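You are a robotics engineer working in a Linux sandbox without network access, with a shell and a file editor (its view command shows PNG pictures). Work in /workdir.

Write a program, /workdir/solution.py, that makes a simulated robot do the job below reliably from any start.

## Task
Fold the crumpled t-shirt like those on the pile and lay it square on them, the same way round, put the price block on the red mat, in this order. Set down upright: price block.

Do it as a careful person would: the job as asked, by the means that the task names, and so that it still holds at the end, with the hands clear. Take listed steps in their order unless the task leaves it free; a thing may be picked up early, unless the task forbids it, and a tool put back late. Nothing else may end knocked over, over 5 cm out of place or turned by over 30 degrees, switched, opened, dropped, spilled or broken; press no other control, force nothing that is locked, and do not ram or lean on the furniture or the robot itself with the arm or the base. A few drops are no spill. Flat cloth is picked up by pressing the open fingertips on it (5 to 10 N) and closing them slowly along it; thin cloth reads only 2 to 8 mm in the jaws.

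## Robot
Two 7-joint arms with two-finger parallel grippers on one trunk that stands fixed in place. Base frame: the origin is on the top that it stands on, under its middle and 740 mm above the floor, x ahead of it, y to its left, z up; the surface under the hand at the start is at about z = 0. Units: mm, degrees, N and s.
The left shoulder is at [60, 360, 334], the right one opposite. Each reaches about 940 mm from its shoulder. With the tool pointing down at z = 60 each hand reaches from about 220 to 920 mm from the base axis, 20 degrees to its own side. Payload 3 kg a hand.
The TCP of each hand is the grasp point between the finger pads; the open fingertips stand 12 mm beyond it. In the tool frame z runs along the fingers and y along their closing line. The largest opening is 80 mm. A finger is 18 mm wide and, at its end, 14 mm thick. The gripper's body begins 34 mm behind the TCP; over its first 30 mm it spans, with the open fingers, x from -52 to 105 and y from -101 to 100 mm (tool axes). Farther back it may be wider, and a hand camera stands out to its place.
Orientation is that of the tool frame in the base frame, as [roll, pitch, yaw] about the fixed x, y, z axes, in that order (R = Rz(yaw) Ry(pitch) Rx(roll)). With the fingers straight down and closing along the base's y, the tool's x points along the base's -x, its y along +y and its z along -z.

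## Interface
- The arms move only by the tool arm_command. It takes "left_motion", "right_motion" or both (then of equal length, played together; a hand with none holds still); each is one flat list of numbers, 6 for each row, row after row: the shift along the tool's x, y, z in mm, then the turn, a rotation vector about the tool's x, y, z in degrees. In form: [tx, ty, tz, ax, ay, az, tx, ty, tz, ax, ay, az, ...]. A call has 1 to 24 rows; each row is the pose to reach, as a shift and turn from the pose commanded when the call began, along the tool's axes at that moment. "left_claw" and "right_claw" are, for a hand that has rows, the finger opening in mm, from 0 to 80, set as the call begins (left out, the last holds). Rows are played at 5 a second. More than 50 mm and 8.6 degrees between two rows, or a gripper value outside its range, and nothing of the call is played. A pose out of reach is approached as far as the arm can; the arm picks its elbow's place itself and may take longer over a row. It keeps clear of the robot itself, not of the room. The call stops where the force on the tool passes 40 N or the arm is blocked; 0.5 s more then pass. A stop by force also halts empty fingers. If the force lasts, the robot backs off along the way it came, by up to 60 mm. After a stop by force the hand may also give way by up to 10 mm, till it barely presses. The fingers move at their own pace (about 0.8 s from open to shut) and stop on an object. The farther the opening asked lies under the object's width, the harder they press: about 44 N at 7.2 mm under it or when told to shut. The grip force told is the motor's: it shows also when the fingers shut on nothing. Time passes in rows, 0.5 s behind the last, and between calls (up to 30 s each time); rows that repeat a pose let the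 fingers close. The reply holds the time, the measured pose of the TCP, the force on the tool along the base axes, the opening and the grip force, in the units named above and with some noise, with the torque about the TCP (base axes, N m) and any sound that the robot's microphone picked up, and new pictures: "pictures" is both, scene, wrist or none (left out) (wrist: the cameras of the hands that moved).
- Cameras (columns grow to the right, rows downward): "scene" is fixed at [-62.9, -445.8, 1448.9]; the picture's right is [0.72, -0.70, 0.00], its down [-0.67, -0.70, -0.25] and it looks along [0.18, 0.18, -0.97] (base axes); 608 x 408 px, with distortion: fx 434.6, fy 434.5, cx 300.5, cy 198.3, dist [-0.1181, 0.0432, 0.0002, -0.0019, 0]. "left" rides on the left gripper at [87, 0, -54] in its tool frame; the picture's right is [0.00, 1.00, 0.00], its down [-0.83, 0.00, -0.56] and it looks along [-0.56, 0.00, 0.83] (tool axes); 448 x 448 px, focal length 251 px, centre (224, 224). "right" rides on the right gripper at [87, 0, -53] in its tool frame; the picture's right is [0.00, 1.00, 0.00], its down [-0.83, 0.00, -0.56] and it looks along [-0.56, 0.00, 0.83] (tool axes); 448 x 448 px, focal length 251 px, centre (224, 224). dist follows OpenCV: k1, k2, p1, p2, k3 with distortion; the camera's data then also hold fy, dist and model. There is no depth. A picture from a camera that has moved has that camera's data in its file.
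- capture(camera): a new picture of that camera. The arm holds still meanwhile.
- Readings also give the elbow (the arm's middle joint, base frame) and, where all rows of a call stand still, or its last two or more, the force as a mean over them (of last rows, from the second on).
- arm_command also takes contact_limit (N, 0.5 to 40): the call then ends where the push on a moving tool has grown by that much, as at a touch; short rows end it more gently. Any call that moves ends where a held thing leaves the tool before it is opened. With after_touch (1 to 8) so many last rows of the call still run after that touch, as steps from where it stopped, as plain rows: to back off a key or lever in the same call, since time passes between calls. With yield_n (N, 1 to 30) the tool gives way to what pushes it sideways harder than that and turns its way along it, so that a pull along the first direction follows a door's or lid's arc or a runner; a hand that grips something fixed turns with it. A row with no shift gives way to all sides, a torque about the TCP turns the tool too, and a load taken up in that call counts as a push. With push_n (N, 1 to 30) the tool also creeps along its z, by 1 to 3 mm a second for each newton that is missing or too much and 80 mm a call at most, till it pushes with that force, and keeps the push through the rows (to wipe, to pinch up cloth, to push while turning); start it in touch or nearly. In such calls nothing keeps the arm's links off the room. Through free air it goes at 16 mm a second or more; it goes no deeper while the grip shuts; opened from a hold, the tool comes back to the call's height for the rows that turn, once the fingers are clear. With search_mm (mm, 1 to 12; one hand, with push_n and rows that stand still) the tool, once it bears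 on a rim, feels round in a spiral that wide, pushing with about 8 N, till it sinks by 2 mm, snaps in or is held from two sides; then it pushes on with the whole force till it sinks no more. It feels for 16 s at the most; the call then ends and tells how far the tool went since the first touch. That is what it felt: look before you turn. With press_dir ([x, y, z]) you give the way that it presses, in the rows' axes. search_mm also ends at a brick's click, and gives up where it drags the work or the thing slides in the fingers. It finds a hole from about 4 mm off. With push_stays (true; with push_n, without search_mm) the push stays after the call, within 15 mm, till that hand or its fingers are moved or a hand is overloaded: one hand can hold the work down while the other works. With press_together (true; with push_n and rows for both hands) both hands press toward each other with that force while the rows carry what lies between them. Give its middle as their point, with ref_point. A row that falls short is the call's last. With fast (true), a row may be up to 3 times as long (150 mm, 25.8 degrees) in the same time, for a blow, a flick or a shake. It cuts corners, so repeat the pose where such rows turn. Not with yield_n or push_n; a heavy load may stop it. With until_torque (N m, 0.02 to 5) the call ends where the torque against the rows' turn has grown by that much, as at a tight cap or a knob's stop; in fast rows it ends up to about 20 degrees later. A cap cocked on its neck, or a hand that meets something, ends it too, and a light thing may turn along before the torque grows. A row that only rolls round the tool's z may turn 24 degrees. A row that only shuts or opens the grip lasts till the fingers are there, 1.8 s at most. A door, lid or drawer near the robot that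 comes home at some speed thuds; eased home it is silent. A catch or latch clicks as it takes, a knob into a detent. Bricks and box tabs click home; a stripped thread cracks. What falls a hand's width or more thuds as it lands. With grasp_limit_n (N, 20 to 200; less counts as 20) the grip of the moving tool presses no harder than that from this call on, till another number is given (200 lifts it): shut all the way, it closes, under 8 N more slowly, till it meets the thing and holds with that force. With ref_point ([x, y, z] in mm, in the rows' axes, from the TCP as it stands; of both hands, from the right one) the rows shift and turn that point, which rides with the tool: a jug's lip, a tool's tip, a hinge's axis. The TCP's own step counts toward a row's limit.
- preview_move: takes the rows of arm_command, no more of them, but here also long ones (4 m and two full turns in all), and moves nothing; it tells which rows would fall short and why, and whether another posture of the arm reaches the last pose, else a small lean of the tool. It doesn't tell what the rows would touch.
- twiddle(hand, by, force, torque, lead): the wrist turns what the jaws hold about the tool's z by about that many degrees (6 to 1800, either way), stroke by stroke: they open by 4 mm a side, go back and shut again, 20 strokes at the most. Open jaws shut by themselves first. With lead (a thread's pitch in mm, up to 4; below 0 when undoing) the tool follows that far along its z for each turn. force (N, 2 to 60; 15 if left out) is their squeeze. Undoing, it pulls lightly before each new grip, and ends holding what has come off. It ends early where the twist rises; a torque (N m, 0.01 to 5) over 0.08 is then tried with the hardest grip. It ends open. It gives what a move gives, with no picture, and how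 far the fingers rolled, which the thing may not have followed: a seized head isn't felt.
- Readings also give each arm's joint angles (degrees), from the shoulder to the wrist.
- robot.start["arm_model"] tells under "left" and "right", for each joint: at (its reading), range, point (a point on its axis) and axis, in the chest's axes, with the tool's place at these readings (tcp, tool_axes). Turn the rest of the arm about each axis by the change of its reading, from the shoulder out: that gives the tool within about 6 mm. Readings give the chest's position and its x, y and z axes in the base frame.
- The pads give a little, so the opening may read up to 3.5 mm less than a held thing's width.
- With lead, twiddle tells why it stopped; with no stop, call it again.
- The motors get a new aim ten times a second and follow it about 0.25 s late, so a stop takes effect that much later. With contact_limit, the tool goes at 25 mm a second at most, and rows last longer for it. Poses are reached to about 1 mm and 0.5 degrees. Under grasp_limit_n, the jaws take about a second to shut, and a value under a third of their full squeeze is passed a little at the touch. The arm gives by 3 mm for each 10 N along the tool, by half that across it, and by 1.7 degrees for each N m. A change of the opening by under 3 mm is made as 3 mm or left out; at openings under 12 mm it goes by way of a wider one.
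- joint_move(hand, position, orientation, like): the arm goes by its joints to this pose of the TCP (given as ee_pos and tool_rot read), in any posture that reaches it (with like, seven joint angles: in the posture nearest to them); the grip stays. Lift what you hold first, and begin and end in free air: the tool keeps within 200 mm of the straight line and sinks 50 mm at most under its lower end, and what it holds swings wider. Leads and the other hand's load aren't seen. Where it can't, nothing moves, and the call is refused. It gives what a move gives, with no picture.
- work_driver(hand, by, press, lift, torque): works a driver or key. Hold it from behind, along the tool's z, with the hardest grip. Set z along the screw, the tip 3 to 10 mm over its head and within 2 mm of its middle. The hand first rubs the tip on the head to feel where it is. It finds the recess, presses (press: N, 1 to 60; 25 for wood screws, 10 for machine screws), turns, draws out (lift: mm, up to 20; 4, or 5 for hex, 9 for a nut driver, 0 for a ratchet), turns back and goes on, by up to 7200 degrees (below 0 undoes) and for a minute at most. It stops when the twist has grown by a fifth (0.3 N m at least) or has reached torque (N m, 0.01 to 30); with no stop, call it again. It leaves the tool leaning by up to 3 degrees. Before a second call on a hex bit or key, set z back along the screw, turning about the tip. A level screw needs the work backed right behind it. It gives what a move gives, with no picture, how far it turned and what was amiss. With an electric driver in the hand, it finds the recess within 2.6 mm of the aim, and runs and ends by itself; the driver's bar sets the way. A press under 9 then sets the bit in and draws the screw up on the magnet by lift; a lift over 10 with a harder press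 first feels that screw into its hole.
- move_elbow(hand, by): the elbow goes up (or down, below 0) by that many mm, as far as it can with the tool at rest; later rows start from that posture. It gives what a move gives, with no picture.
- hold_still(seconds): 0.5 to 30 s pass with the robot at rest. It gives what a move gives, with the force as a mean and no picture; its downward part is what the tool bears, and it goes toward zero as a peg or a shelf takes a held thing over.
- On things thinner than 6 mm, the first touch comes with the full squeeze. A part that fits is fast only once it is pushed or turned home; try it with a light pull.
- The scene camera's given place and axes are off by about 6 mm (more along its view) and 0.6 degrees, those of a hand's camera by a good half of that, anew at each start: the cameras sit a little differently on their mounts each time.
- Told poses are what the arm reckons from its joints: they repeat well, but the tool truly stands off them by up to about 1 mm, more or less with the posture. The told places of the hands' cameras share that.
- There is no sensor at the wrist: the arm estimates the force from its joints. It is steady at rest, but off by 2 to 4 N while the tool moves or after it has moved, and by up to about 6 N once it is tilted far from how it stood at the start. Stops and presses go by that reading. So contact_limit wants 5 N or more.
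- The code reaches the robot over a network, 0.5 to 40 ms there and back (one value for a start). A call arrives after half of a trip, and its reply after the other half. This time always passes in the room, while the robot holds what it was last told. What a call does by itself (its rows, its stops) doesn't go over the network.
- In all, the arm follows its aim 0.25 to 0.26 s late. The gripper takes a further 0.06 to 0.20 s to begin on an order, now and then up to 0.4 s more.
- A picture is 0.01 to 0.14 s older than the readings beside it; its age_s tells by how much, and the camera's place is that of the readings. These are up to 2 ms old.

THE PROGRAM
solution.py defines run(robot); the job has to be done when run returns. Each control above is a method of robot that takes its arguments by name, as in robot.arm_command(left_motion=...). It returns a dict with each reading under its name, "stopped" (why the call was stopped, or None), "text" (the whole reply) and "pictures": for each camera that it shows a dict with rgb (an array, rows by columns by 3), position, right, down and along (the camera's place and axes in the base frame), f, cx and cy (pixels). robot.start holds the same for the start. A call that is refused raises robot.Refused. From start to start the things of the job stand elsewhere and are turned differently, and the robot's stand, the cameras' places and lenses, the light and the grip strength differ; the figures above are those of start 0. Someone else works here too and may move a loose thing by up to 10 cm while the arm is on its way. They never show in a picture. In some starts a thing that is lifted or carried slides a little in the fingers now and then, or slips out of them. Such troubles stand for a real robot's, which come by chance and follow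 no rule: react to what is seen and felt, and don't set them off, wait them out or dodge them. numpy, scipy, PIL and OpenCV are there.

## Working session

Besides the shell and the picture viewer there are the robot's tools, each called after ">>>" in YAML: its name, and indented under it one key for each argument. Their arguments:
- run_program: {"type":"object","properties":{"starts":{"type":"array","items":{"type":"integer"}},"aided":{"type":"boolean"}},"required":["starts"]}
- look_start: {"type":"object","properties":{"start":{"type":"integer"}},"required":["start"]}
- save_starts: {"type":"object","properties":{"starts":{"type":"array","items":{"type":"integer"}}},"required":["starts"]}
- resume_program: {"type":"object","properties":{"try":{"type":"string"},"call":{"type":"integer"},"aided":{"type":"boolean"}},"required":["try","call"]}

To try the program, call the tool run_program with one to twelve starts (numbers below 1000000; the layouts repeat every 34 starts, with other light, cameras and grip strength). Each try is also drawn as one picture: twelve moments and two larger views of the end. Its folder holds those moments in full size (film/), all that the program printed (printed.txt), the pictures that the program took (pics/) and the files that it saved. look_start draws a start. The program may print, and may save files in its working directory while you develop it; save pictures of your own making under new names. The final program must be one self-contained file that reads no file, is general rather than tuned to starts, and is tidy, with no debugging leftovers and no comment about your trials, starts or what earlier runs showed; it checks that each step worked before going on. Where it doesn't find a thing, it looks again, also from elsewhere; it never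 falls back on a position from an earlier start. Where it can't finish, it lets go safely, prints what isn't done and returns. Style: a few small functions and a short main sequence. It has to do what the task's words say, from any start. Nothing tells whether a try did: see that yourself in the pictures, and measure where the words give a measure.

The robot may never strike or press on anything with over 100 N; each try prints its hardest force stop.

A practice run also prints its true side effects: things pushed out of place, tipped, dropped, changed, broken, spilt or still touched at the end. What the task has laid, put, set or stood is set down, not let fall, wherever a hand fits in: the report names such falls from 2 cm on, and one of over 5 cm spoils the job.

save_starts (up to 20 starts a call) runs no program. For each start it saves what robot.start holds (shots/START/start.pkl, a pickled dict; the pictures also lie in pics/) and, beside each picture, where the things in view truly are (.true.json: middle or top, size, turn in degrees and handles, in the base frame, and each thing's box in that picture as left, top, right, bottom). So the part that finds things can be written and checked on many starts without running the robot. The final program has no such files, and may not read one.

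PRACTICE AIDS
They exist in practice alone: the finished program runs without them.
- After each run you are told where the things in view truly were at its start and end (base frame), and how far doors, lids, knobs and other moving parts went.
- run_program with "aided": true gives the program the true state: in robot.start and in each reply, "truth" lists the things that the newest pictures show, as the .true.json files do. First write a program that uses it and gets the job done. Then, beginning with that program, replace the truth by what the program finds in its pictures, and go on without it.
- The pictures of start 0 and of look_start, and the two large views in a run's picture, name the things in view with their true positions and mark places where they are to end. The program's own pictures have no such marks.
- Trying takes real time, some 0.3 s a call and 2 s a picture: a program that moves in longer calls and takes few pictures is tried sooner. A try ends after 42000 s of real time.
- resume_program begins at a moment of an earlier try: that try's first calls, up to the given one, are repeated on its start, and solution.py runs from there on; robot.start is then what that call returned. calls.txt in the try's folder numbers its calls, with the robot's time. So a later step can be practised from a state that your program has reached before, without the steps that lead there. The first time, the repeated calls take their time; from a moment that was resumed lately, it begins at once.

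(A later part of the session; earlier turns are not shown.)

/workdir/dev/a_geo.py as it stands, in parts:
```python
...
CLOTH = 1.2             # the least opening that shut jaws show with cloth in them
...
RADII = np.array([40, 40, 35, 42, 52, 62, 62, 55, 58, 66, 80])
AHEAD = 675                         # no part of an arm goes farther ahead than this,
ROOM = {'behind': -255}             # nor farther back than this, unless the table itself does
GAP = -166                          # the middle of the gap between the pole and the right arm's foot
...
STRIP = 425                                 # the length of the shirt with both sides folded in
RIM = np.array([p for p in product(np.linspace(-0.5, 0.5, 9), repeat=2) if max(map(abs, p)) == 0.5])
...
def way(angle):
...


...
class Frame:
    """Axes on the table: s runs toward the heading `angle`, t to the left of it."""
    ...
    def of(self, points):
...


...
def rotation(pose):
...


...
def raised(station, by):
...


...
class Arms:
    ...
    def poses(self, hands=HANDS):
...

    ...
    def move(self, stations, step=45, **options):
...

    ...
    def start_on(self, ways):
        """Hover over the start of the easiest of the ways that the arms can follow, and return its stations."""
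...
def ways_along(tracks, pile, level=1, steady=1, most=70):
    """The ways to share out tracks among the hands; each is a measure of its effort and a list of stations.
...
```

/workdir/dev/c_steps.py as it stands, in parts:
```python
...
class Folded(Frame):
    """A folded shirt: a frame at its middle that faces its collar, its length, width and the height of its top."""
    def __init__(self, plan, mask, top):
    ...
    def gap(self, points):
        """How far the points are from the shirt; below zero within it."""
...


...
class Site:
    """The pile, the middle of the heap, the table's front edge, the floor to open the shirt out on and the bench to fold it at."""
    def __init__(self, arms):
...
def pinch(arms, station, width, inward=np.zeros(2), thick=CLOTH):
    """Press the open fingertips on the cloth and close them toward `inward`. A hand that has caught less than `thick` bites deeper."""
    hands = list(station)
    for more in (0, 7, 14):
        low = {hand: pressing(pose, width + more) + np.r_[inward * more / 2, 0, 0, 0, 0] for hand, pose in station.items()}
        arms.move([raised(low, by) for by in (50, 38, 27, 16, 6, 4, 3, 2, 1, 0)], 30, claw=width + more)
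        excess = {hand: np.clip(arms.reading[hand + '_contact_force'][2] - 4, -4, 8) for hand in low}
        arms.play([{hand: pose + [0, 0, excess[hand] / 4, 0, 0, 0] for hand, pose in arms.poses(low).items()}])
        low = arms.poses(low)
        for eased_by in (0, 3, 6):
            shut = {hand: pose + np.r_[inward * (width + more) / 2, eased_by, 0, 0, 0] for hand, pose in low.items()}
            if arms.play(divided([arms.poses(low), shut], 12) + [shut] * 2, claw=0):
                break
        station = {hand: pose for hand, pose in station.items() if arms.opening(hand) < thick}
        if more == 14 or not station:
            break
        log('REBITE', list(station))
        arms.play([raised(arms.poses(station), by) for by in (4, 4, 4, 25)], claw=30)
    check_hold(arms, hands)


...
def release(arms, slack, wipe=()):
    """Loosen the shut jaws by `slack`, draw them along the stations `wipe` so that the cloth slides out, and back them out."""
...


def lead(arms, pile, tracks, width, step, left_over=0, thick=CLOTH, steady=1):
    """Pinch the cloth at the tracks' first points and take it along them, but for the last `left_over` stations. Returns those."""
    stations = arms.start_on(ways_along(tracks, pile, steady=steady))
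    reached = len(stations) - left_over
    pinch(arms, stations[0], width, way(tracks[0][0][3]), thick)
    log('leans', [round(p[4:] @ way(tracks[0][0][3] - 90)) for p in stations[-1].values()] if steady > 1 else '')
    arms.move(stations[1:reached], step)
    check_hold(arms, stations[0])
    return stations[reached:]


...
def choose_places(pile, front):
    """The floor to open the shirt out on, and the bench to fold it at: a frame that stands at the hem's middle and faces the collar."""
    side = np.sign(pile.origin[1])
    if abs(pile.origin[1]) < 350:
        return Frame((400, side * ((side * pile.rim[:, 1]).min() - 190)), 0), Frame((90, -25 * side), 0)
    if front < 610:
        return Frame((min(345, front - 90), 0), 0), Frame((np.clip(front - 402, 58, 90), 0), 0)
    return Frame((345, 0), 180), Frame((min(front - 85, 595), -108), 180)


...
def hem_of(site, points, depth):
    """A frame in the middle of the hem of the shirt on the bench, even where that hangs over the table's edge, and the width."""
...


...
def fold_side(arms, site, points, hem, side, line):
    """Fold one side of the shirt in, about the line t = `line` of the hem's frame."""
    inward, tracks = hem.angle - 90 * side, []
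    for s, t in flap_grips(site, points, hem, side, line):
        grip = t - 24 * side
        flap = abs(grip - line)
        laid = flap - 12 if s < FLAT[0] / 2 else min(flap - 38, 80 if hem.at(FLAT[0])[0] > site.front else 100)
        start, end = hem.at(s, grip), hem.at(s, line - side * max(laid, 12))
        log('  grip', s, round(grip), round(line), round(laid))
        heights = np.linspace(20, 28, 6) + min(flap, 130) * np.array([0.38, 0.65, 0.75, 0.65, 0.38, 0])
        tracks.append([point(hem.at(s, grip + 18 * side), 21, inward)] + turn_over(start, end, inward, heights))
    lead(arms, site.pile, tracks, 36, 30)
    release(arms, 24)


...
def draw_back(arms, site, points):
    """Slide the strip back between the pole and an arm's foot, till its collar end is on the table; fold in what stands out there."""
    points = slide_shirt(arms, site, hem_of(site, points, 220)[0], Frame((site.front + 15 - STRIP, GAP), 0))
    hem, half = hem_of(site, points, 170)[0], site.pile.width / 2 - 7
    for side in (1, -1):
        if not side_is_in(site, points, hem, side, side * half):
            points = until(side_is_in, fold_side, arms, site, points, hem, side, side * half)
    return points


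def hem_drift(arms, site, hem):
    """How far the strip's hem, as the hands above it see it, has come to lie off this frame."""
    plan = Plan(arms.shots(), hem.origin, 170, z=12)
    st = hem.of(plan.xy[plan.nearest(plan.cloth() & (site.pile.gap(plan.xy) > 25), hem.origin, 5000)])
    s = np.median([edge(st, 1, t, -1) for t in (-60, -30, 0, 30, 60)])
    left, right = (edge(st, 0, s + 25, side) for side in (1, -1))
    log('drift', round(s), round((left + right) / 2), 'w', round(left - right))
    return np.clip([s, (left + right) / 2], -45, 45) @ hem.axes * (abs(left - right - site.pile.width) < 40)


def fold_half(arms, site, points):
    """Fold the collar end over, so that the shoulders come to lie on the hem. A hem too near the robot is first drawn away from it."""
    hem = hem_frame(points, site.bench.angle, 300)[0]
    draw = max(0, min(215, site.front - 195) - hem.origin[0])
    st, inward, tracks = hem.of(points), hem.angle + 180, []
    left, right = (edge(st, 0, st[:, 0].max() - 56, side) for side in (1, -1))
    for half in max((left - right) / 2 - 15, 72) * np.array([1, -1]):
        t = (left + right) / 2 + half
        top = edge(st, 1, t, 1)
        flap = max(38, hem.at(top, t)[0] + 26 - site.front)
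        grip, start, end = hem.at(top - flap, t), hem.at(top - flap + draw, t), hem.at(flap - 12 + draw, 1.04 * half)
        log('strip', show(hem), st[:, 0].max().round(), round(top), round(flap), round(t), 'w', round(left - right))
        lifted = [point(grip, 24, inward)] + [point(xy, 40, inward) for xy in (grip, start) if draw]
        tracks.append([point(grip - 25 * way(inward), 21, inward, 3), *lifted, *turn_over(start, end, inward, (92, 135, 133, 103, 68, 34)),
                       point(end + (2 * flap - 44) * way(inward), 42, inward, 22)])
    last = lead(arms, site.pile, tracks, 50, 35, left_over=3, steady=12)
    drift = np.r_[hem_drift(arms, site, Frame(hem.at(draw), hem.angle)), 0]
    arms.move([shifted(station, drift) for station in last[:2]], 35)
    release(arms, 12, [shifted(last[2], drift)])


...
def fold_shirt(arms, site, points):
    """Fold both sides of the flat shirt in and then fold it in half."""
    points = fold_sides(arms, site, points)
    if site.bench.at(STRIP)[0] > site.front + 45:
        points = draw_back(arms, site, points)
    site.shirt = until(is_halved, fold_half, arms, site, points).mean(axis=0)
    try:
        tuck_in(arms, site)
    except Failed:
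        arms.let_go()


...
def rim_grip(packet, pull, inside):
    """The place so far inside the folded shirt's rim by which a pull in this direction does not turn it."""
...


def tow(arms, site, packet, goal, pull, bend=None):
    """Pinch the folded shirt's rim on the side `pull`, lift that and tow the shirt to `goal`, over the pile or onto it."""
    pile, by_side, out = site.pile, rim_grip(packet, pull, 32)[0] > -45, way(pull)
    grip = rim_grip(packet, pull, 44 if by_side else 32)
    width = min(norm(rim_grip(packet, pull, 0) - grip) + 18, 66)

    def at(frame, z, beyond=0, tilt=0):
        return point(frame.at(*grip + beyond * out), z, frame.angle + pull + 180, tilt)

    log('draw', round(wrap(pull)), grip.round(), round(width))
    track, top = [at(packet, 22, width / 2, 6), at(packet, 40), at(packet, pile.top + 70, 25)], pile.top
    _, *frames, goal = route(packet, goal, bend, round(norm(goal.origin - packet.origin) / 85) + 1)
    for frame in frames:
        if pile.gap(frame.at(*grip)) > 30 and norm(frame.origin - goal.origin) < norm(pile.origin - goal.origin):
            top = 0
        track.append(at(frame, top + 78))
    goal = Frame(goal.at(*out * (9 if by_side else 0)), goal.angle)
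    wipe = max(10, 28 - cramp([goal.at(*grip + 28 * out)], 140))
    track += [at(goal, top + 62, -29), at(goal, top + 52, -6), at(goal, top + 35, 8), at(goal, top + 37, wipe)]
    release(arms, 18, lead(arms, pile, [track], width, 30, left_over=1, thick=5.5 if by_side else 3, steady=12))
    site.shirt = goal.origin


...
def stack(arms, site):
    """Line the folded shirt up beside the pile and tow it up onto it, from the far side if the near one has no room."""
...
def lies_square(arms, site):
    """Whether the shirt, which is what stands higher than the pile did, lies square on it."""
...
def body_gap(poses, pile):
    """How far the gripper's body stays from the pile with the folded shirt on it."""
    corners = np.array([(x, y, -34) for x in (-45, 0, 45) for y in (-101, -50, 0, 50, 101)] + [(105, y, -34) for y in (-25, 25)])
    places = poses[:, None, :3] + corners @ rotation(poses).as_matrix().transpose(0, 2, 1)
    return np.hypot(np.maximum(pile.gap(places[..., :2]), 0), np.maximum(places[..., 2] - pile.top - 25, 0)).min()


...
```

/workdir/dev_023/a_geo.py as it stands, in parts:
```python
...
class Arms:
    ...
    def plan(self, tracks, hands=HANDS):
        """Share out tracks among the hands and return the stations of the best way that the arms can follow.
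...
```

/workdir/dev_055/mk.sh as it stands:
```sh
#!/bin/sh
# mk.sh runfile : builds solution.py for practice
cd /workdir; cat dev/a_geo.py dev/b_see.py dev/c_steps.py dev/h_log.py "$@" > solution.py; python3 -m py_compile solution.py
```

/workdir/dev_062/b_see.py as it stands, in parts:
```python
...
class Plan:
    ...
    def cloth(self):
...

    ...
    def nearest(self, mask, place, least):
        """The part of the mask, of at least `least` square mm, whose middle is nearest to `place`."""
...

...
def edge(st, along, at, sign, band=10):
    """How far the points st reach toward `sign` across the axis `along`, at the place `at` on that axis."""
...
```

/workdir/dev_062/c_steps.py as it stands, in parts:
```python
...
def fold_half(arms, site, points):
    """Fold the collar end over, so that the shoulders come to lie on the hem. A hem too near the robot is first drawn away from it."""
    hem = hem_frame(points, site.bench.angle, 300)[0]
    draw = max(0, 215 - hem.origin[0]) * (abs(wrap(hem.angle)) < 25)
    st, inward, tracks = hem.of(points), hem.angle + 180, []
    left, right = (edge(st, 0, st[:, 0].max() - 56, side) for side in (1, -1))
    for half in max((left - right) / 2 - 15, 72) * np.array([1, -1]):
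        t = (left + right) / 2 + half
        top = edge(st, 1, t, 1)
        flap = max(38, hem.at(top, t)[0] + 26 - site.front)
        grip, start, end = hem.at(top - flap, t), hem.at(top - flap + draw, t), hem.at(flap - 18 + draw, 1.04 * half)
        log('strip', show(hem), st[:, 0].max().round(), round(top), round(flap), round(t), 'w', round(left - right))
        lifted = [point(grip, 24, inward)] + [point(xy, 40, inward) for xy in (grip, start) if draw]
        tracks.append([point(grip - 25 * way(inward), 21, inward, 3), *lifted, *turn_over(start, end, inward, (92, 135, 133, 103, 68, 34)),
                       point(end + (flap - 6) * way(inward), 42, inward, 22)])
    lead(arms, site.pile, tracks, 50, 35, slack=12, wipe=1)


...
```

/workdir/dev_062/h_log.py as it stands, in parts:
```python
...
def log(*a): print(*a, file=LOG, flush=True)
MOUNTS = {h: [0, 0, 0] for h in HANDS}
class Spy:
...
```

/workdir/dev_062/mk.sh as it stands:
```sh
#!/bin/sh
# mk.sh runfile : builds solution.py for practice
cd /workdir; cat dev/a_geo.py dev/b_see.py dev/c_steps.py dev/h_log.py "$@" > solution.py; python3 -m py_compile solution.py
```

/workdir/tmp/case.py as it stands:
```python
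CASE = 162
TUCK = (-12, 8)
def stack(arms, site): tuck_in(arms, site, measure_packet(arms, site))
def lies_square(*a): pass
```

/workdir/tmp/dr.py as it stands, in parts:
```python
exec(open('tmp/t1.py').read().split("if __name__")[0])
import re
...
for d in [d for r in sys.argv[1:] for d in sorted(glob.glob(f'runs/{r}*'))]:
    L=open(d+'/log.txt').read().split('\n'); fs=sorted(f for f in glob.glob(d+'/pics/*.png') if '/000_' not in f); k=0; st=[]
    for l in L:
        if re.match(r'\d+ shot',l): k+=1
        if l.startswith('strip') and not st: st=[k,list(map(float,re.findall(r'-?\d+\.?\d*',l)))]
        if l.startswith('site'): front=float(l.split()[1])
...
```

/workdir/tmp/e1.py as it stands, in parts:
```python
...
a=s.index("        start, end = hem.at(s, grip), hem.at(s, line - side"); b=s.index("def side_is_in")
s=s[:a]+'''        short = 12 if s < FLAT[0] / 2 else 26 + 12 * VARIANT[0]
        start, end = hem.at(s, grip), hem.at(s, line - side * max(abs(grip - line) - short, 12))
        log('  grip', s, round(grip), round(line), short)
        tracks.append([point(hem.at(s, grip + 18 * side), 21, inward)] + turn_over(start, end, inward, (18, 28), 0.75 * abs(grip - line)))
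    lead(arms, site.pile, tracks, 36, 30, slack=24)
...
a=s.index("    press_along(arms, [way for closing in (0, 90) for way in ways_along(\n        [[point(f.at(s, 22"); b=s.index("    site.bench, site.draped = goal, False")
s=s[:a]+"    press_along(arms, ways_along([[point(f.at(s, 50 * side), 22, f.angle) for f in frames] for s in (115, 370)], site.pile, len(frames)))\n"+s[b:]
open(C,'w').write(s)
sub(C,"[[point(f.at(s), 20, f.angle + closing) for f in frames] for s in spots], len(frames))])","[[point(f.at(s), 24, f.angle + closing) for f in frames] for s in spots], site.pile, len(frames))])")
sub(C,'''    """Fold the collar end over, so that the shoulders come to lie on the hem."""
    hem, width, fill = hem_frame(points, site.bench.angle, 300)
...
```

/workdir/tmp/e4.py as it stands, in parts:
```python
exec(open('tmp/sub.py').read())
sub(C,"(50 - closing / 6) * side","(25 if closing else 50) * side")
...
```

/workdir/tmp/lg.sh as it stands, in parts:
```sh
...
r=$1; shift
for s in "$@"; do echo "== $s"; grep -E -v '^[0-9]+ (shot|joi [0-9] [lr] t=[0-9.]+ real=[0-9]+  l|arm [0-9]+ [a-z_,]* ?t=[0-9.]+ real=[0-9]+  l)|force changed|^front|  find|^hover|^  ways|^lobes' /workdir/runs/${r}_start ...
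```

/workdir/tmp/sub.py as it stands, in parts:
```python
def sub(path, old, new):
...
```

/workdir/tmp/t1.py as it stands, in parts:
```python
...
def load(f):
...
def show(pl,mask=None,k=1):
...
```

View /workdir/runs/064_start247/film.png

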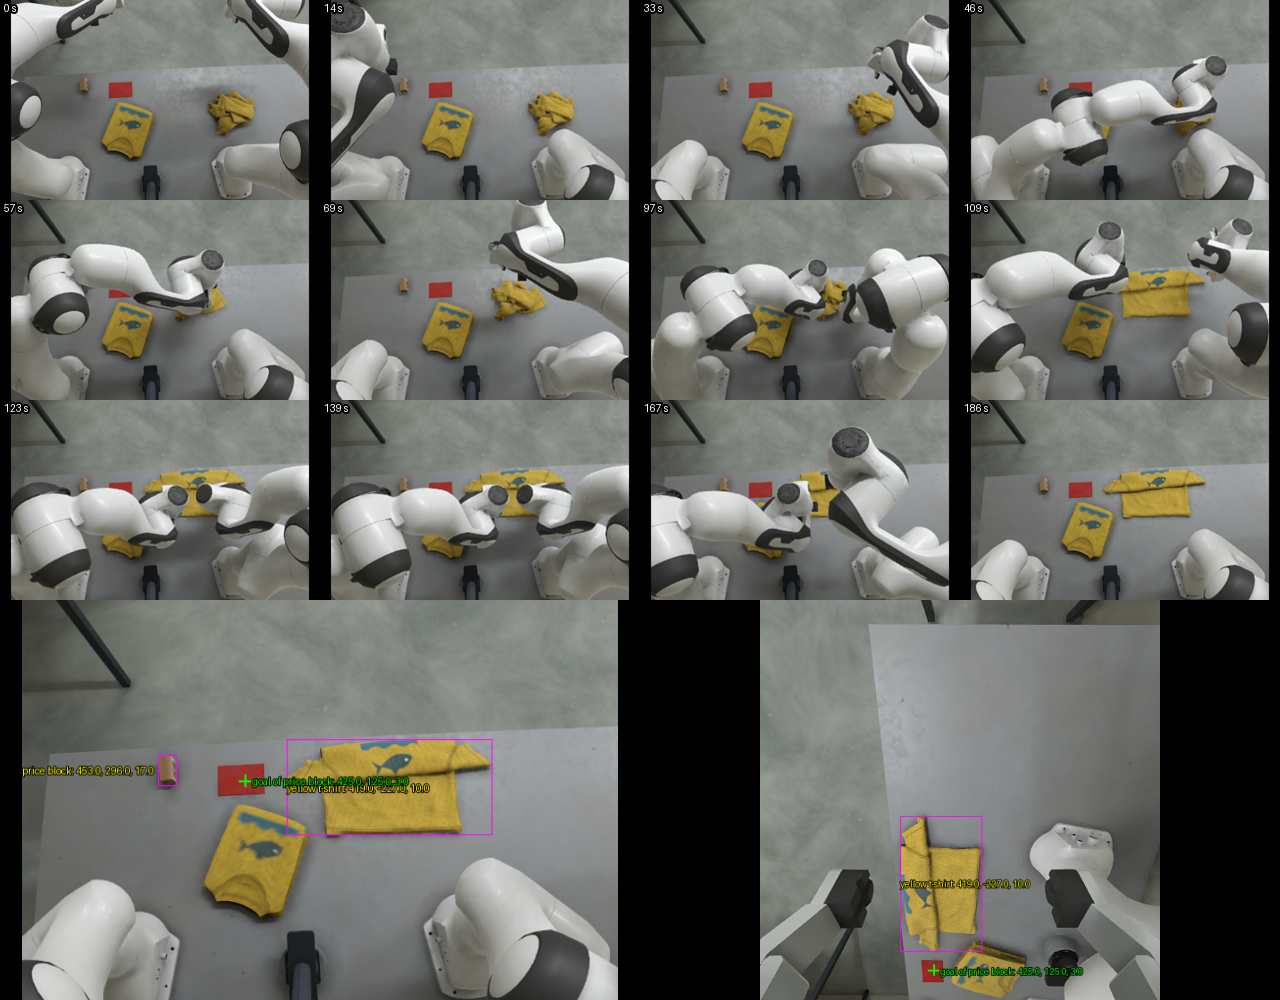

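```bash
cd /workdir; grep -A12 '^hem 317' runs/064_start247/log.txt | cut -c1-260 | head -14; grep -l 'site 5[12]' runs/05*/log.txt runs/06*/log.txt | while read f; do if grep -q '^site 5.* \[ *90\. *-25' $f; then echo $f $(grep -A7 '^hem ' $f | head -8 | grep -E 'ways|arm 1[0-9]' | cut -c1-150|head -2 | sed 's/real=[0-9]*//'); fi; done
```

```text
hem 317 0.987
  ways [('l', 103, 33), ('l', 144, 71), ('l', 150, 73)] row 4/56 [('r:j4', 32), ('l:j1', 0), ('l:j3', 0)] [[294, -81, 45, -92, 0, 5], [285, -362, 45, 88, -4, -29]]
57 joi 0 l t=118.2 real=827  l(286 -81 120) F0 o80.0 j11,14,146,17 r(290 -175 400) F0 o79.4 j-45,1,147,-4
58 joi 0 r t=120.3 real=829  l(286 -81 120) F0 o80.0 j11,15,146,17 r(278 -362 120) F-1 o79.4 j-2,34,166,-40
60 arm 13  t=123.1 real=831  l(286 -80 64) F1 o40.0 j21,0,134,-5 r(279 -361 79) F0 o39.4 j-6,-42,173,-60
     ["right hand out of reach, approached as far as the arm can: row 4 (row 4: the arm would meet the robot's body; short by 12.0 mm and 6.0 degrees)"]
FAILED lay_flat an arm did not get there: out of reach
61 arm 5  t=124.6 real=832  l(286 -81 99) F-1 o60.1 j16,0,135,-4 r(278 -362 82) F-1 o59.5 j-9,-48,173,-61
     ["right hand out of reach, approached as far as the arm can: row 5 (row 5: the arm would meet the robot's body; short by 32.0 mm and 0.0 degrees)"]
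62 arm 3  t=125.8 real=832  l(287 -79 164) F0 o80.0 j4,5,144,10 r(277 -361 179) F-1 o79.4 j-21,-39,166,-44
63 arm 1  t=126.5 real=833  l(287 -80 164) F0 o80.0 j4,5,144,10 r(278 -361 179) F-1 o79.4 j-21,-39,165,-44
64 joi 0 r t=128.4 real=834  l(287 -80 164) F0 o80.0 j4,5,144,10 r(289 -176 400) F0 o79.4 j-45,1,147,-5
65 joi 0 l t=130.5 real=835  l(290 125 400) F0 o80.0 j-38,2,143,-3 r(290 -175 400) F-1 o79.4 j-45,1,147,-5
runs/050_start111/log.txt ways [(('l', (-90, 90)), 102, 25), (('l', (90, 90)), 145, 71), (('l', (-90, -90)), 147, 73)] 54 arm 10 t=105.1 l(291 -71 15) F3 o39.3 j28,3,138,0 r(276 -352 18) F3 o40.0 j15,0,165,-68
runs/050_start112/log.txt ways [(('l', (-90, 90)), 91, 27), (('l', (-90, -90)), 136, 73), (('l', (90, 90)), 142, 70)] row 50/54 [('l:j4', 20), ('r:j4', 16), ('arms.h2', 7)] [ 55 arm 17 t=118.8 l(551 108 428) F0 o2.8 j-1,-2,105,-1 r(548 -161 429) F-1 o3.5 j-4,7,108,-7
runs/050_start114/log.txt ways [(('l', (-90, 90)), 87, 25), (('l', (-90, -90)), 141, 73), (('l', (90, 90)), 144, 71)] row 50/54 [('l:j4', 19), ('r:j4', 15), ('arms.h2', 7)] [ 54 arm 17 t=106.1 l(552 113 427) F0 o2.5 j-1,-8,106,-1 r(551 -166 429) F0 o3.1 j-4,10,108,-6
runs/050_start125/log.txt ways [(('l', (-90, 90)), 94, 25), (('l', (-90, -90)), 144, 73), (('l', (90, 90)), 146, 71)] row 51/55 [('l:j4', 19), ('r:j4', 14), ('arms.h2', 7)] [ 56 arm 18 t=116.8 l(550 119 428) F0 o2.5 j-2,-7,107,-1 r(551 -170 430) F0 o2.3 j-3,13,107,-7
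runs/051_start111/log.txt ways [(('l', (-90, 90)), 92, 29), (('l', (90, 90)), 150, 70), (('l', (-90, -90)), 151, 74)] row 5/57 [('r:j4', 28), ('l:j1', 0), ('l:j3', 0)] [[312, 58 arm 14 t=113.0 l(304 -102 15) F3 o39.8 j32,0,127,-5 r(308 -365 17) F2 o39.8 j13,-5,165,88
runs/051_start112/log.txt ways [(('l', (-90, 90)), 80, 26), (('l', (90, 90)), 141, 71), (('l', (-90, -90)), 142, 73)] row 50/54 [('l:j4', 19), ('r:j4', 15), ('arms.h2', 7)] [ 57 arm 12 t=105.6 l(314 -58 15) F4 o40.0 j28,0,134,-7 r(334 -335 16) F1 o39.7 j16,7,162,-89
runs/051_start114/log.txt ways [(('l', (-90, 90)), 89, 27), (('l', (90, 90)), 144, 71), (('l', (-90, -90)), 146, 73)] row 50/54 [('l:j4', 20), ('r:j4', 15), ('arms.h2', 7)] [ 52 arm 12 t=98.2 l(299 -20 15) F4 o39.8 j25,-2,140,-7 r(303 -301 17) F2 o39.6 j13,11,164,-71
runs/051_start125/log.txt ways [(('l', (-90, 90)), 93, 26), (('l', (90, 90)), 146, 71), (('l', (-90, -90)), 150, 73)] row 51/55 [('l:j4', 19), ('r:j4', 15), ('arms.h2', 7)] [ 57 arm 12 t=116.0 l(295 -52 15) F3 o40.0 j27,0,136,-7 r(295 -335 17) F6 o40.0 j14,21,165,-79
runs/051_start59/log.txt ways [(('l', (-90, 90)), 90, 26), (('l', (90, 90)), 143, 70), (('l', (-90, -90)), 144, 73)] row 50/54 [('l:j4', 19), ('r:j4', 15), ('arms.h2', 7)] [ 54 arm 11 t=100.7 l(294 -34 15) F2 o39.6 j26,1,141,-6 r(298 -311 18) F4 o40.0 j14,12,164,-70
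runs/052_start111/log.txt ways [(('l', (-90, 90)), 92, 30), (('l', (90, 90)), 149, 70), (('l', (-90, -90)), 154, 74)] row 5/57 [('r:j4', 29), ('l:j1', 0), ('l:j3', 0)] [[311, 58 arm 14 t=110.8 l(305 -107 15) F3 o40.0 j32,0,126,-6 r(304 -368 17) F1 o40.0 j17,41,167,80
runs/052_start125/log.txt ways [(('l', (-90, 90)), 83, 25), (('l', (-90, -90)), 147, 73), (('l', (90, 90)), 148, 71)] row 51/55 [('l:j4', 19), ('r:j4', 15), ('arms.h2', 7)] [ 57 arm 13 t=109.9 l(310 -77 15) F2 o40.0 j30,0,132,-3 r(324 -358 17) F4 o39.6 j14,-9,163,87
runs/053_start125/log.txt ways [(('l', (-90, 90)), 89, 25), (('l', (90, 90)), 139, 71), (('l', (-90, -90)), 148, 73)] 56 arm 12 t=109.0 l(302 -60 15) F2 o39.8 j28,0,134,-6 r(312 -342 17) F0 o40.0 j14,21,164,-84
runs/054_start145/log.txt ways [(('l', (-90, 90)), 90, 29), (('l', (90, 90)), 149, 69), (('l', (-90, -90)), 151, 74)] row 5/57 [('r:j4', 28), ('l:j1', 0), ('l:j3', 0)] [[312, 60 arm 14 t=117.2 l(304 -104 15) F2 o40.0 j32,0,126,-5 r(311 -363 17) F5 o39.7 j13,-11,165,89
runs/054_start148/log.txt ways [(('l', (-90, 90)), 91, 26), (('l', (-90, -90)), 143, 73), (('l', (90, 90)), 144, 71)] row 50/54 [('l:j4', 19), ('r:j4', 15), ('arms.h2', 7)] [ 53 arm 11 t=97.4 l(298 -12 15) F1 o40.0 j24,0,143,-7 r(294 -295 18) F6 o40.0 j14,14,163,-66
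runs/055_start146/log.txt ways [(('l', (-90, 90)), 93, 26), (('l', (-90, -90)), 143, 73), (('l', (90, 90)), 143, 71)] row 51/55 [('l:j4', 19), ('r:j4', 15), ('arms.h2', 7)] [ 60 arm 12 t=124.6 l(290 -29 15) F4 o40.0 j25,1,141,-10 r(270 -307 18) F5 o40.0 j13,13,167,-68
runs/055_start161/log.txt ways [(('l', (-90, 90)), 90, 26), (('l', (90, 90)), 144, 71), (('l', (-90, -90)), 147, 73)] row 50/54 [('l:j4', 19), ('r:j4', 15), ('arms.h2', 7)] [ 58 arm 12 t=119.8 l(308 -36 15) F3 o39.8 j26,0,139,-4 r(303 -316 17) F4 o39.8 j14,21,164,-75
runs/062_start180/log.txt ways [('l', 91, 25), ('l', 145, 71), ('l', 149, 73)] row 50/54 [('l:j4', 19), ('r:j4', 15), ('arms.h2', 7)] [[124, 124, 96, -90, 1, 19], [117, -168, 58 arm 12 t=118.2 l(304 -46 16) F3 o40.0 j27,0,136,-7 r(302 -328 18) F0 o40.0 j14,24,165,-79
runs/062_start182/log.txt ways [('l', 84, 26), ('l', 142, 71), ('l', 148, 73)] row 50/54 [('l:j4', 19), ('r:j4', 15), ('arms.h2', 7)] [[124, 126, 94, -90, -1, 18], [117, -169 54 arm 12 t=101.3 l(323 -31 15) F4 o39.6 j27,-2,137,-3 r(335 -314 17) F4 o39.8 j15,16,162,-81
runs/063_start214/log.txt ways [('l', 89, 27), ('l', 141, 70), ('l', 142, 73)] row 51/55 [('l:j4', 20), ('r:j4', 16), ('arms.h2', 7)] [[125, 119, 94, -90, -1, 16], [118, -163 58 arm 12 t=103.9 l(289 -34 15) F2 o39.8 j25,0,140,-9 r(277 -301 18) F7 o39.5 j12,10,167,-68
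runs/063_start216/log.txt ways [('l', 89, 27), ('l', 144, 71), ('l', 145, 73)] row 49/53 [('l:j4', 20), ('r:j4', 16), ('arms.h2', 7)] [[124, 124, 96, -90, -2, 17], [117, -168 54 arm 12 t=102.2 l(302 -15 16) F4 o39.8 j25,-1,141,-9 r(302 -295 17) F3 o39.7 j14,12,164,-70
runs/063_start227/log.txt ways [('l', 82, 26), ('l', 140, 71), ('l', 144, 73)] row 51/55 [('l:j4', 19), ('r:j4', 15), ('arms.h2', 7)] [[124, 126, 96, -90, 0, 19], [117, -169, 57 arm 13 t=118.5 l(316 -58 15) F1 o40.0 j28,0,134,-5 r(328 -340 16) F6 o39.8 j15,13,163,-88
runs/064_start247/log.txt ways [('l', 103, 33), ('l', 144, 71), ('l', 150, 73)] row 4/56 [('r:j4', 32), ('l:j1', 0), ('l:j3', 0)] [[294, -81, 45, -92, 0, 5], [285, -362, 45, 60 arm 13 t=123.1 l(286 -80 64) F1 o40.0 j21,0,134,-5 r(279 -361 79) F0 o39.4 j-6,-42,173,-60
runs/064_start250/log.txt ways [('l', 89, 26), ('l', 145, 71), ('l', 146, 73)] row 50/54 [('l:j4', 19), ('r:j4', 15), ('arms.h2', 7)] [[124, 125, 94, -90, 1, 19], [117, -169, 53 arm 11 t=99.8 l(302 -22 15) F3 o39.4 j25,-2,141,-5 r(308 -303 17) F1 o39.4 j14,11,163,-72
runs/064_start261/log.txt ways [('l', 92, 25), ('l', 143, 71), ('l', 150, 73)] row 51/55 [('l:j4', 19), ('r:j4', 14), ('arms.h2', 7)] [[124, 126, 97, -90, 1, 19], [117, -169, 58 arm 12 t=116.6 l(296 -56 16) F3 o39.6 j28,0,134,-7 r(307 -339 18) F1 o40.1 j14,22,164,-81
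```

```bash
cd /workdir; cat > tmp/op.py <<'E'
import glob,re,sys
for d in [d for r in sys.argv[1:] for d in sorted(glob.glob(f'runs/{r}*'))]:
    L=open(d+'/log.txt').read().split('\n')
    for i,l in enumerate(L):
        if l.startswith('draw'):
            p=int(l.split()[1]); out=[]
            for m in L[i+1:i+22]:
                if m.startswith('REBITE'): out.append('RE')
                if m.startswith('leans'): out.append('x'+m.split('[')[1].split(',')[0].strip(']'))
                if re.match(r'\d+ shot',m): 
                    break
                if re.match(r'\d+ arm',m):
                    h=min(re.findall(r'[lr]\(-?\d+ -?\d+ (\d+)\) F(-?\d+) o([\d.]+)',m),key=lambda x:int(x[0])); out.append('z%s/F%s/o%s'%h)
            if abs(p)<125: print(d[5:].replace('_start',' '),l[5:].replace('  ',' '),' '.join(out[:-2]))
E
python3 tmp/op.py 053 054 055 062 063 064
```

```text
053 125 -83 [ -1. -52.] 62 z19/F5/o62.6 z20/F11/o7.0 z66/F3/o7.0
053 134 -93 [-10. -58.] 62 z21/F1/o61.9 z21/F7/o6.8 z69/F3/o6.5
053 135 -87 [ -4. -56.] 62 z21/F2/o61.7 z22/F8/o5.0 z42/F-2/o30.1 z21/F0/o68.9 z22/F8/o4.9 z42/F-2/o29.9 z20/F0/o76.3 z22/F5/o3.1 z69/F0/o3.1
053 139 -113 [-28. -50.] 66 z18/F1/o65.9 z19/F6/o7.8 z67/F1/o7.7
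054 141 -85 [ 2. -54.] 62 z21/F7/o61.7 z21/F9/o61.7 z23/F14/o8.9
054 145 -72 [ 13. -54.] 64 z18/F3/o63.7 z18/F2/o64.0 z19/F7/o7.0
054 148 -103 [-15. -65.] 63 z18/F4/o62.9 z18/F6/o62.9 z19/F12/o7.3
054 150 -107 [-15. -51.] 64 z19/F6/o63.6 z18/F9/o64.0 z20/F16/o8.8
055 155 -107 [-15. -51.] 64 z19/F6/o63.8 z19/F6/o63.8 z21/F9/o6.1 x0 z68/F2/o6.1
055 157 -68 [ 16. -52.] 65 z20/F6/o65.0 z20/F4/o65.0 z22/F4/o7.0 x25 z68/F2/o6.8
055 158 -106 [-14. -49.] 64 z20/F5/o64.0 z20/F5/o64.0 z22/F8/o7.0 x-23 z71/F5/o6.6
055 161 -102 [-12. -55.] 63 z19/F5/o62.7 z19/F5/o62.7 z20/F9/o7.9 x6 z63/F5/o7.7
055 167 113 [-29. 54.] 66 z21/F2/o65.9 z21/F3/o65.9 z22/F5/o6.2 x-35 z67/F2/o6.1
062 175 -77 [ 9. -55.] 63 z21/F3/o63.0 z21/F3/o63.0 z22/F10/o9.0 x26 z67/F1/o8.0
062 202 -92 [ -3. -50.] 62 z21/F4/o61.7 z21/F4/o61.7 z22/F8/o7.3 x31 z70/F3/o7.0
062 203 -88 [ -0. -55.] 62 z20/F6/o61.9 z20/F5/o61.9 z21/F7/o6.2 x29 z64/F13/o6.2
063 209 -78 [ 8. -54.] 63 z21/F5/o62.9 z21/F5/o62.9 z22/F6/o1.9 RE z46/F3/o30.0 z20/F3/o70.1 z20/F3/o70.1 z21/F6/o5.3 RE z44/F1/o30.2 z21/F4/o77.3 z21/F4/o77.3 z21/F6/o2.6 x28 z68/F4/o2.6
063 214 -97 [ -9. -64.] 62 z18/F3/o61.9 z18/F3/o61.9 z20/F7/o6.7 x2 z67/F1/o6.4
063 216 -102 [-13. -60.] 63 z18/F4/o63.0 z18/F3/o63.0 z19/F6/o6.1 x1 z68/F1/o5.9
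063 225 -68 [ 16. -53.] 65 z20/F3/o65.7 z20/F3/o65.7 z22/F7/o7.6 x27 z71/F1/o7.1
063 227 -77 [ 8. -52.] 63 z18/F3/o63.0 z18/F3/o63.0 z19/F6/o7.2 x5 z66/F2/o7.0
063 235 116 [-28. 54.] 66 z20/F3/o66.0 z20/F3/o66.0 z22/F6/o6.4 x-36 z69/F1/o6.2
063 236 -93 [ -5. -59.] 62 z21/F3/o62.0 z21/F3/o62.0 z21/F7/o7.3 x33 z68/F1/o7.3
063 237 -87 [ 0. -54.] 62 z20/F4/o61.9 z20/F4/o61.9 z21/F7/o6.5 x29 z69/F0/o6.2
064 241 -111 [-20. -54.] 65 z19/F3/o64.7 z19/F3/o64.7 z20/F5/o7.4 x-12 z71/F0/o7.0
064 243 -87 [ -0. -52.] 62 z21/F4/o61.8 z21/F4/o61.8 z22/F9/o6.2 x33 z66/F-2/o5.4
064 250 -102 [-12. -55.] 63 z19/F7/o62.9 z19/F5/o62.9 z21/F8/o8.2 x1 z66/F2/o7.8
064 261 -88 [ -0. -53.] 62 z18/F3/o62.2 z18/F3/o62.2 z19/F8/o7.2 x0 z70/F1/o7.0
064 270 -93 [ -5. -53.] 62 z22/F6/o61.7 z22/F6/o61.7 z23/F10/o8.4 x32 z72/F0/o8.4
064 271 -88 [ -0. -53.] 62 z20/F2/o61.7 z20/F3/o61.7 z21/F7/o7.4 x29 z66/F3/o7.1
```

```bash
cd /workdir; python3 - <<'E'
exec(open('tmp/sub.py').read())
sub(C, '''    st = hem.of(plan.xy[plan.nearest(plan.cloth() & (site.pile.gap(plan.xy) > 25), hem.origin, 5000)])
    s = np.median([edge(st, 1, t, -1) for t in (-60, -30, 0, 30, 60)])
    left, right = (edge(st, 0, s + 25, side) for side in (1, -1))
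    log('drift', round(s), round((left + right) / 2), 'w', round(left - right))
    return np.clip([s, (left + right) / 2], -45, 45) @ hem.axes * (abs(left - right - site.pile.width) < 40)
''', '''    st = hem.of(plan.xy[ndimage.binary_opening(plan.cloth()) & (site.pile.gap(plan.xy) > 25)])
    with suppress(Failed):
        s = np.mean([edge(st, 1, t, -1, 25) for t in (-55, 55)])
        left, right = (edge(st, 0, s + 25, side) for side in (1, -1))
        log('drift', round(s), round((left + right) / 2), 'w', round(left - right))
        if abs(left - right - site.pile.width) < 40:
            return np.clip([s, (left + right) / 2], -60, 60) @ hem.axes
    return np.zeros(2)
''')
sub(C, "hem.at(flap - 12 + draw, 1.04 * half)", "hem.at(flap - 18 + draw, 1.04 * half)")
sub(C, "Frame((400, side * ", "Frame((front - 95, side * ")
sub(C, "Frame((site.front + 15 - STRIP, GAP), 0))", "Frame((max(site.front + 3 - STRIP, 8), GAP), 0))")
sub(C, "    if site.bench.at(STRIP)[0] > site.front + 45:", "    if hem_of(site, points, 220)[0].at(STRIP)[0] > site.front + 10:")
sub(C, '''def lead(arms, pile, tracks, width, step, left_over=0, thick=CLOTH, steady=1):
    """Pinch the cloth at the tracks' first points and take it along them, but for the last `left_over` stations. Returns those."""
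    stations = arms.start_on(ways_along(tracks, pile, steady=steady))
    reached = len(stations) - left_over
    pinch(arms, stations[0], width, way(tracks[0][0][3]), thick)
    log('leans', [round(p[4:] @ way(tracks[0][0][3] - 90)) for p in stations[-1].values()] if steady > 1 else '')
    arms.move(stations[1:reached], step)
''', '''def lead(arms, ways, inward, width, left_over=0, thick=CLOTH):
    """Pinch the cloth at the start of one of the ways and take it along, but for the last `left_over` stations. Returns those."""
    stations = arms.start_on(ways)
    reached = len(stations) - left_over
    pinch(arms, stations[0], width, way(inward), thick)
    log('leans', [round(p[4:] @ way(inward - 90)) for p in stations[-1].values()] if left_over else '')
    arms.move(stations[1:reached], 32)
''')
sub(C, "lead(arms, site.pile, tracks, 36, 30)", "lead(arms, ways_along(tracks, site.pile), inward, 36)")
sub(C, "lead(arms, site.pile, tracks, 50, 35, left_over=3, steady=12)", "lead(arms, ways_along(tracks, site.pile, steady=12), inward, 50, left_over=3)")
sub(C, '''    release(arms, 18, lead(arms, pile, [track], width, 30, left_over=1, thick=5.5 if by_side else 3, steady=12))
''', '''    ways = [(effort, stations[:1] + list(map(held_high, stations[1:]))) for effort, stations in ways_along([track], pile, steady=12)]
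    release(arms, 18, lead(arms, ways, track[0][3], width, left_over=1, thick=5.5 if by_side else 3))
''')
sub(C, '''def tow(arms,''', '''def held_high(station):
    """The station raised so far that the body of the leaning gripper does not press on the cloth."""
    pose, = station.values()
    return raised(station, max(0, -8 - rotation(pose).apply(BODY)[:, 2].min()))


def tow(arms,''')
sub(C, '''    corners = np.array([(x, y, -34) for x in (-45, 0, 45) for y in (-101, -50, 0, 50, 101)] + [(105, y, -34) for y in (-25, 25)])
    places = poses[:, None, :3] + corners @''', '''    places = poses[:, None, :3] + BODY @''')
sub(A, '''AHEAD = 675 ''', '''# The rim of the gripper's body, where it begins behind the fingers.
BODY = np.array([(x, y, -34) for x in (-45, 0, 45) for y in (-101, -50, 0, 50, 101)] + [(105, y, -34) for y in (-25, 25)])
AHEAD = 675 ''')
sub(C, "grip = rim_grip(packet, pull, 44 if by_side else 32)\n    width = min(norm(rim_grip(packet, pull, 0) - grip) + 18, 66)", "grip = rim_grip(packet, pull, V['inside'] if by_side else 32)\n    width = min(norm(rim_grip(packet, pull, 0) - grip) + 18, V['inside'] + 22)")
sub(C, "at(packet, 22, width / 2, 6)", "at(packet, 22, width / 2, V['tilt'])")
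sub(C, "[2] - 4, -4, 8)", "[2] - V['force'], -V['force'], 8)")
open(H,'a').write("V = dict(inside=44, tilt=6, force=4)\n")
E
cat >> tmp/dr.py <<'E'
E
cat > tmp/dr2.py <<'E'
exec(open('tmp/t1.py').read().split("if __name__")[0]); exec(open('dev/c_steps.py').read())
import re
class O: pass
for d in [d for r in sys.argv[1:] for d in sorted(glob.glob(f'runs/{r}*'))]:
    L=open(d+'/log.txt').read().split('\n'); fs=sorted(f for f in glob.glob(d+'/pics/*.png') if '/000_' not in f); k=0; st=[]; T=[]
    for l in L:
        if re.match(r'\d+ shot',l): k+=1; T.append(eval(l[l.index('[(['):])[0] if '[([' in l else None)
        if l.startswith('strip') and not st: st=[k,list(map(float,re.findall(r'-?\d+\.?\d*',l)))]
        if l.startswith('site'): front=float(l.split()[1])
    if not st: continue
    k,v=st; hem=Frame(v[:2],v[2]); draw=max(0,min(215,front-195)-v[0]); a=O(); a.shots=lambda:[load(f) for f in fs[k:k+2]]; s=O(); s.pile=O(); s.pile.gap=lambda xy:99; s.pile.width=186
    log=lambda *a:print(d[-3:],*a,'truth',(hem.of(np.array(T[k][0])[:2,:2])-hem.of(np.array(T[k-1][0])[:2,:2])).mean(0).round()-[round(draw),0])
    hem_drift(a,s,Frame(hem.at(draw),v[2]))
E
python3 tmp/dr2.py 064
cat > dev/r12.py <<'E'
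def stub(case):
    origin, angle, size, top, shirt, front, block, mounts = case
    MOUNTS.update(mounts); ROOM['behind'] = min(-255, front - 725)
    pile = Folded.__new__(Folded); Frame.__init__(pile, origin, angle)
    pile.length, pile.width = pile.size = np.array(size, float); pile.top = top; pile.rim = pile.origin + RIM * pile.size @ pile.axes
    site = Site.__new__(Site); site.pile, site.front, site.blocks, site.shirt = pile, front, [np.array(block, float)], np.array(shirt, float)
    site.floor, site.bench = choose_places(pile, front); site.draped = False
    return site
def step(arms, site):
    stack(arms, site)
    lies_square(arms, site)
def run(robot):
    site = stub(CASE); robot = Spy(robot); arms = Arms(robot)
    log('folded', show(site.pile))
    step(arms, site)
E
cat > tmp/case.sh <<'E'
#!/bin/sh
# case.sh RUN_START 'python lines' : resume just before the last tow's look
cd /workdir; python3 - "$1" "$2" <<'P'
import sys,re
L=open('runs/%s/log.txt'%sys.argv[1].replace('_','_start')).read().split('\n'); num=lambda l:list(map(float,re.findall(r'-?\d+\.?\d*',l)))
F=[(i,num(l)) for i,l in enumerate(L) if l.startswith('folded')]; s=next(l for l in L if l.startswith('site')); land=[i for i,l in enumerate(L) if l.startswith('landing')]
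i,pk=[f for f in F if not land or f[0]<land[0]][-1]; p=F[0][1]
case=(p[:2],p[2],p[3:5],p[5],pk[:2],num(s)[0],eval(s[s.index('[['):s.index(']]')+2])[0],eval(s[s.index('{'):]))
open('tmp/case.py','w').write('CASE = %r\n%s\n'%(case,sys.argv[2])); print('call',L[i-1].split()[0],case)
P
sh dev/mk.sh dev/r12.py tmp/case.py
E
sh tmp/case.sh 064_243 "V.update(inside=54)"; sed -n 143,148p runs/064_start243/calls.txt | cut -c1-100
```

```text
240 drift 0 -1 w 191 truth [-4.  1.]
241 drift 5 0 w 186 truth [3. 0.]
242 drift 5 0 w 196 truth [2. 0.]
243 drift 10 4 w 194 truth [2. 6.]
245 drift 7 8 w 188 truth [2. 6.]
250 drift 6 4 w 188 truth [1. 6.]
259 drift 3 13 w 178 truth [2. 9.]
261 drift 2 -13 w 194 truth [ -5. -11.]
265 drift 56 9 w 202 truth [46. -0.]
270 drift 5 5 w 200 truth [1. 6.]
271 drift 14 17 w 198 truth [ 8. 17.]
call 145 ([160.0, 600.0], -157.9, [225.0, 186.0], 34.0, [280.0, 334.0], 469.0, [390.0, 746.0], {'left': [-0.4, 1.7, -6.0], 'right': [0.6, 0.2, 1.5]})
143 265.7 s capture
144 267.0 s joint_move
145 267.0 s capture
146 269.4 s joint_move
147 269.4 s preview_move
148 272.1 s arm_command
```

```bash
cd /workdir; sed -i 's/hem.at(flap - 18 + draw/hem.at(flap - 23 + draw/' dev/c_steps.py; sh tmp/case.sh 064_243 "V.update(inside=54)"
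```

```text
call 145 ([160.0, 600.0], -157.9, [225.0, 186.0], 34.0, [280.0, 334.0], 469.0, [390.0, 746.0], {'left': [-0.4, 1.7, -6.0], 'right': [0.6, 0.2, 1.5]})
```

>>> resume_program:
  try: "064_start243"
  call: 145
  aided: true

```text
start 243: the program ran to its end; ended at 321 s after 34 calls; force stops 0; side effects: none; picture: runs/065_start243/film.png
truly, at the start (base frame, mm): yellow t-shirt middle [196.0, 23.0, 28.0], its own corners (two of the hem, then the upper outer ends) [[261.0, 25.0, 2.0], [208.0, 99.0, 2.0], [171.0, 116.0, 1.0], [262.0, -42.0, 1.0]], the middle of its top edge [94.0, 13.0, 2.0], 20% lying open; price block middle [390.0, 743.0, 17.0], turned -70.0 degrees; red mat top [375.0, 575.0, 3.0], turned 90.0 degrees
truly, at the end (base frame, mm): yellow t-shirt middle [167.0, 605.0, 55.0], its own corners (two of the hem, then the upper outer ends) [[100.0, 525.0, 51.0], [77.0, 604.0, 52.0], [152.0, 683.0, 58.0], [148.0, 616.0, 47.0]], the middle of its top edge [66.0, 567.0, 43.0], 27% lying open; price block middle [390.0, 743.0, 17.0], turned -70.0 degrees; red mat top [375.0, 575.0, 3.0], turned 90.0 degrees; folded yellow t-shirt middle [154.0, 607.0, 31.0], turned 115.0 degrees; folded yellow t-shirt middle [150.0, 594.0, 10.0], turned 110.0 degrees
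```

```bash
cd /workdir; python3 tmp/op.py 065; cut -c1-150 runs/065_start243/log.txt | grep -v shot | sed 's/ r(330.*//' | tail -28; python3 tmp/seq.py 065
```

```text
065 243 -83 [ 2. -42.] 72 z21/F4/o72.8 z21/F4/o72.8 z23/F5/o10.4 x30 z69/F0/o9.9
9 joi 0 r t=281.3 real=32  l(330 640 480) F-1 o79.7 j-37,0,134,-11 r(357 326 130) F0 o79.5 j49,2,74,-2
11 arm 8  t=284.2 real=39  l(330 640 480) F-1 o79.7 j-37,0,135,-11 r(284 334 30) F1 o79.5 j59,24,77,-28
12 arm 9 push_n t=286.5 real=64  l(330 640 480) F-1 o79.7 j-37,0,135,-11 r(284 335 19) F11 o79.4 j60,24,76,-28
13 arm 7 push_n t=288.4 real=88  l(330 640 480) F-1 o79.7 j-37,0,135,-11 r(310 342 20) F10 o79.2 j63,24,71,-28
14 arm 4  t=289.8 real=98  l(330 640 480) F-1 o79.7 j-37,0,134,-11 r(360 337 94) F0 o79.5 j59,26,67,-25
15 joi 0 r t=292.2 real=99  l(330 640 480) F-1 o79.7 j-37,0,135,-11 r(519 -13 204) F0 o79.5 j15,0,118,-4
16 joi 0 r t=294.1 real=100  l(330 640 480) F0 o79.7 j-37,0,135,-11 r(519 -170 255) F0 o79.5 j-1,-6,132,-7
17 joi 0 r t=295.4 real=101  l(330 640 480) F-1 o79.7 j-37,0,134,-11 r(518 -296 300) F0 o79.5 j-11,7,136,-7
18 joi 0 r t=297.4 real=102  l(330 640 480) F0 o79.7 j-37,0,135,-11
19 joi 0 l t=301.8 real=105  l(354 316 330) F-2 o79.7 j-36,-4,151,4
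21 joi 0 l t=303.0 real=106  l(324 390 330) F-1 o79.7 j-41,0,154,3
folded [306. 341.] -158.2 225x191 top 24
landing [0 0]
draw -83 [  2. -42.] 72
  ways [('l', 53, 14), ('l', 69, 28), ('r', 446, 393)] 
23 joi 0 l t=305.3 real=109  l(271 411 122) F0 o79.7 j-7,-4,164,11
25 arm 11  t=308.1 real=126  l(271 410 21) F4 o72.8 j12,-2,165,23
26 arm 1  t=308.8 real=133  l(271 410 21) F4 o72.8 j12,-2,165,23
27 arm 6  t=311.0 real=165  l(289 379 23) F5 o10.4 j12,2,164,28
leans [30]
truepile (154.0, 607.0, -155.0)
28 arm 16  t=314.9 real=222  l(131 651 69) F0 o9.9 j7,-28,157,-22
29 arm 8  t=317.2 real=250  l(139 678 106) F-2 o37.9 j3,-29,153,-22
30 arm 4  t=318.5 real=254  l(138 678 176) F-1 o80.0 j-9,-29,152,-24
31 joi 0 l t=320.0 real=255  l(209 619 330) F-3 o80.0 j-35,-1,149,1
33 joi 0 l t=321.1 real=256  l(132 645 330) F-3 o80.0 j-35,-1,150,-1
folded [160. 597.] -156.6 217x196 top 64
square [-104.  -92.] [99. 96.]
```

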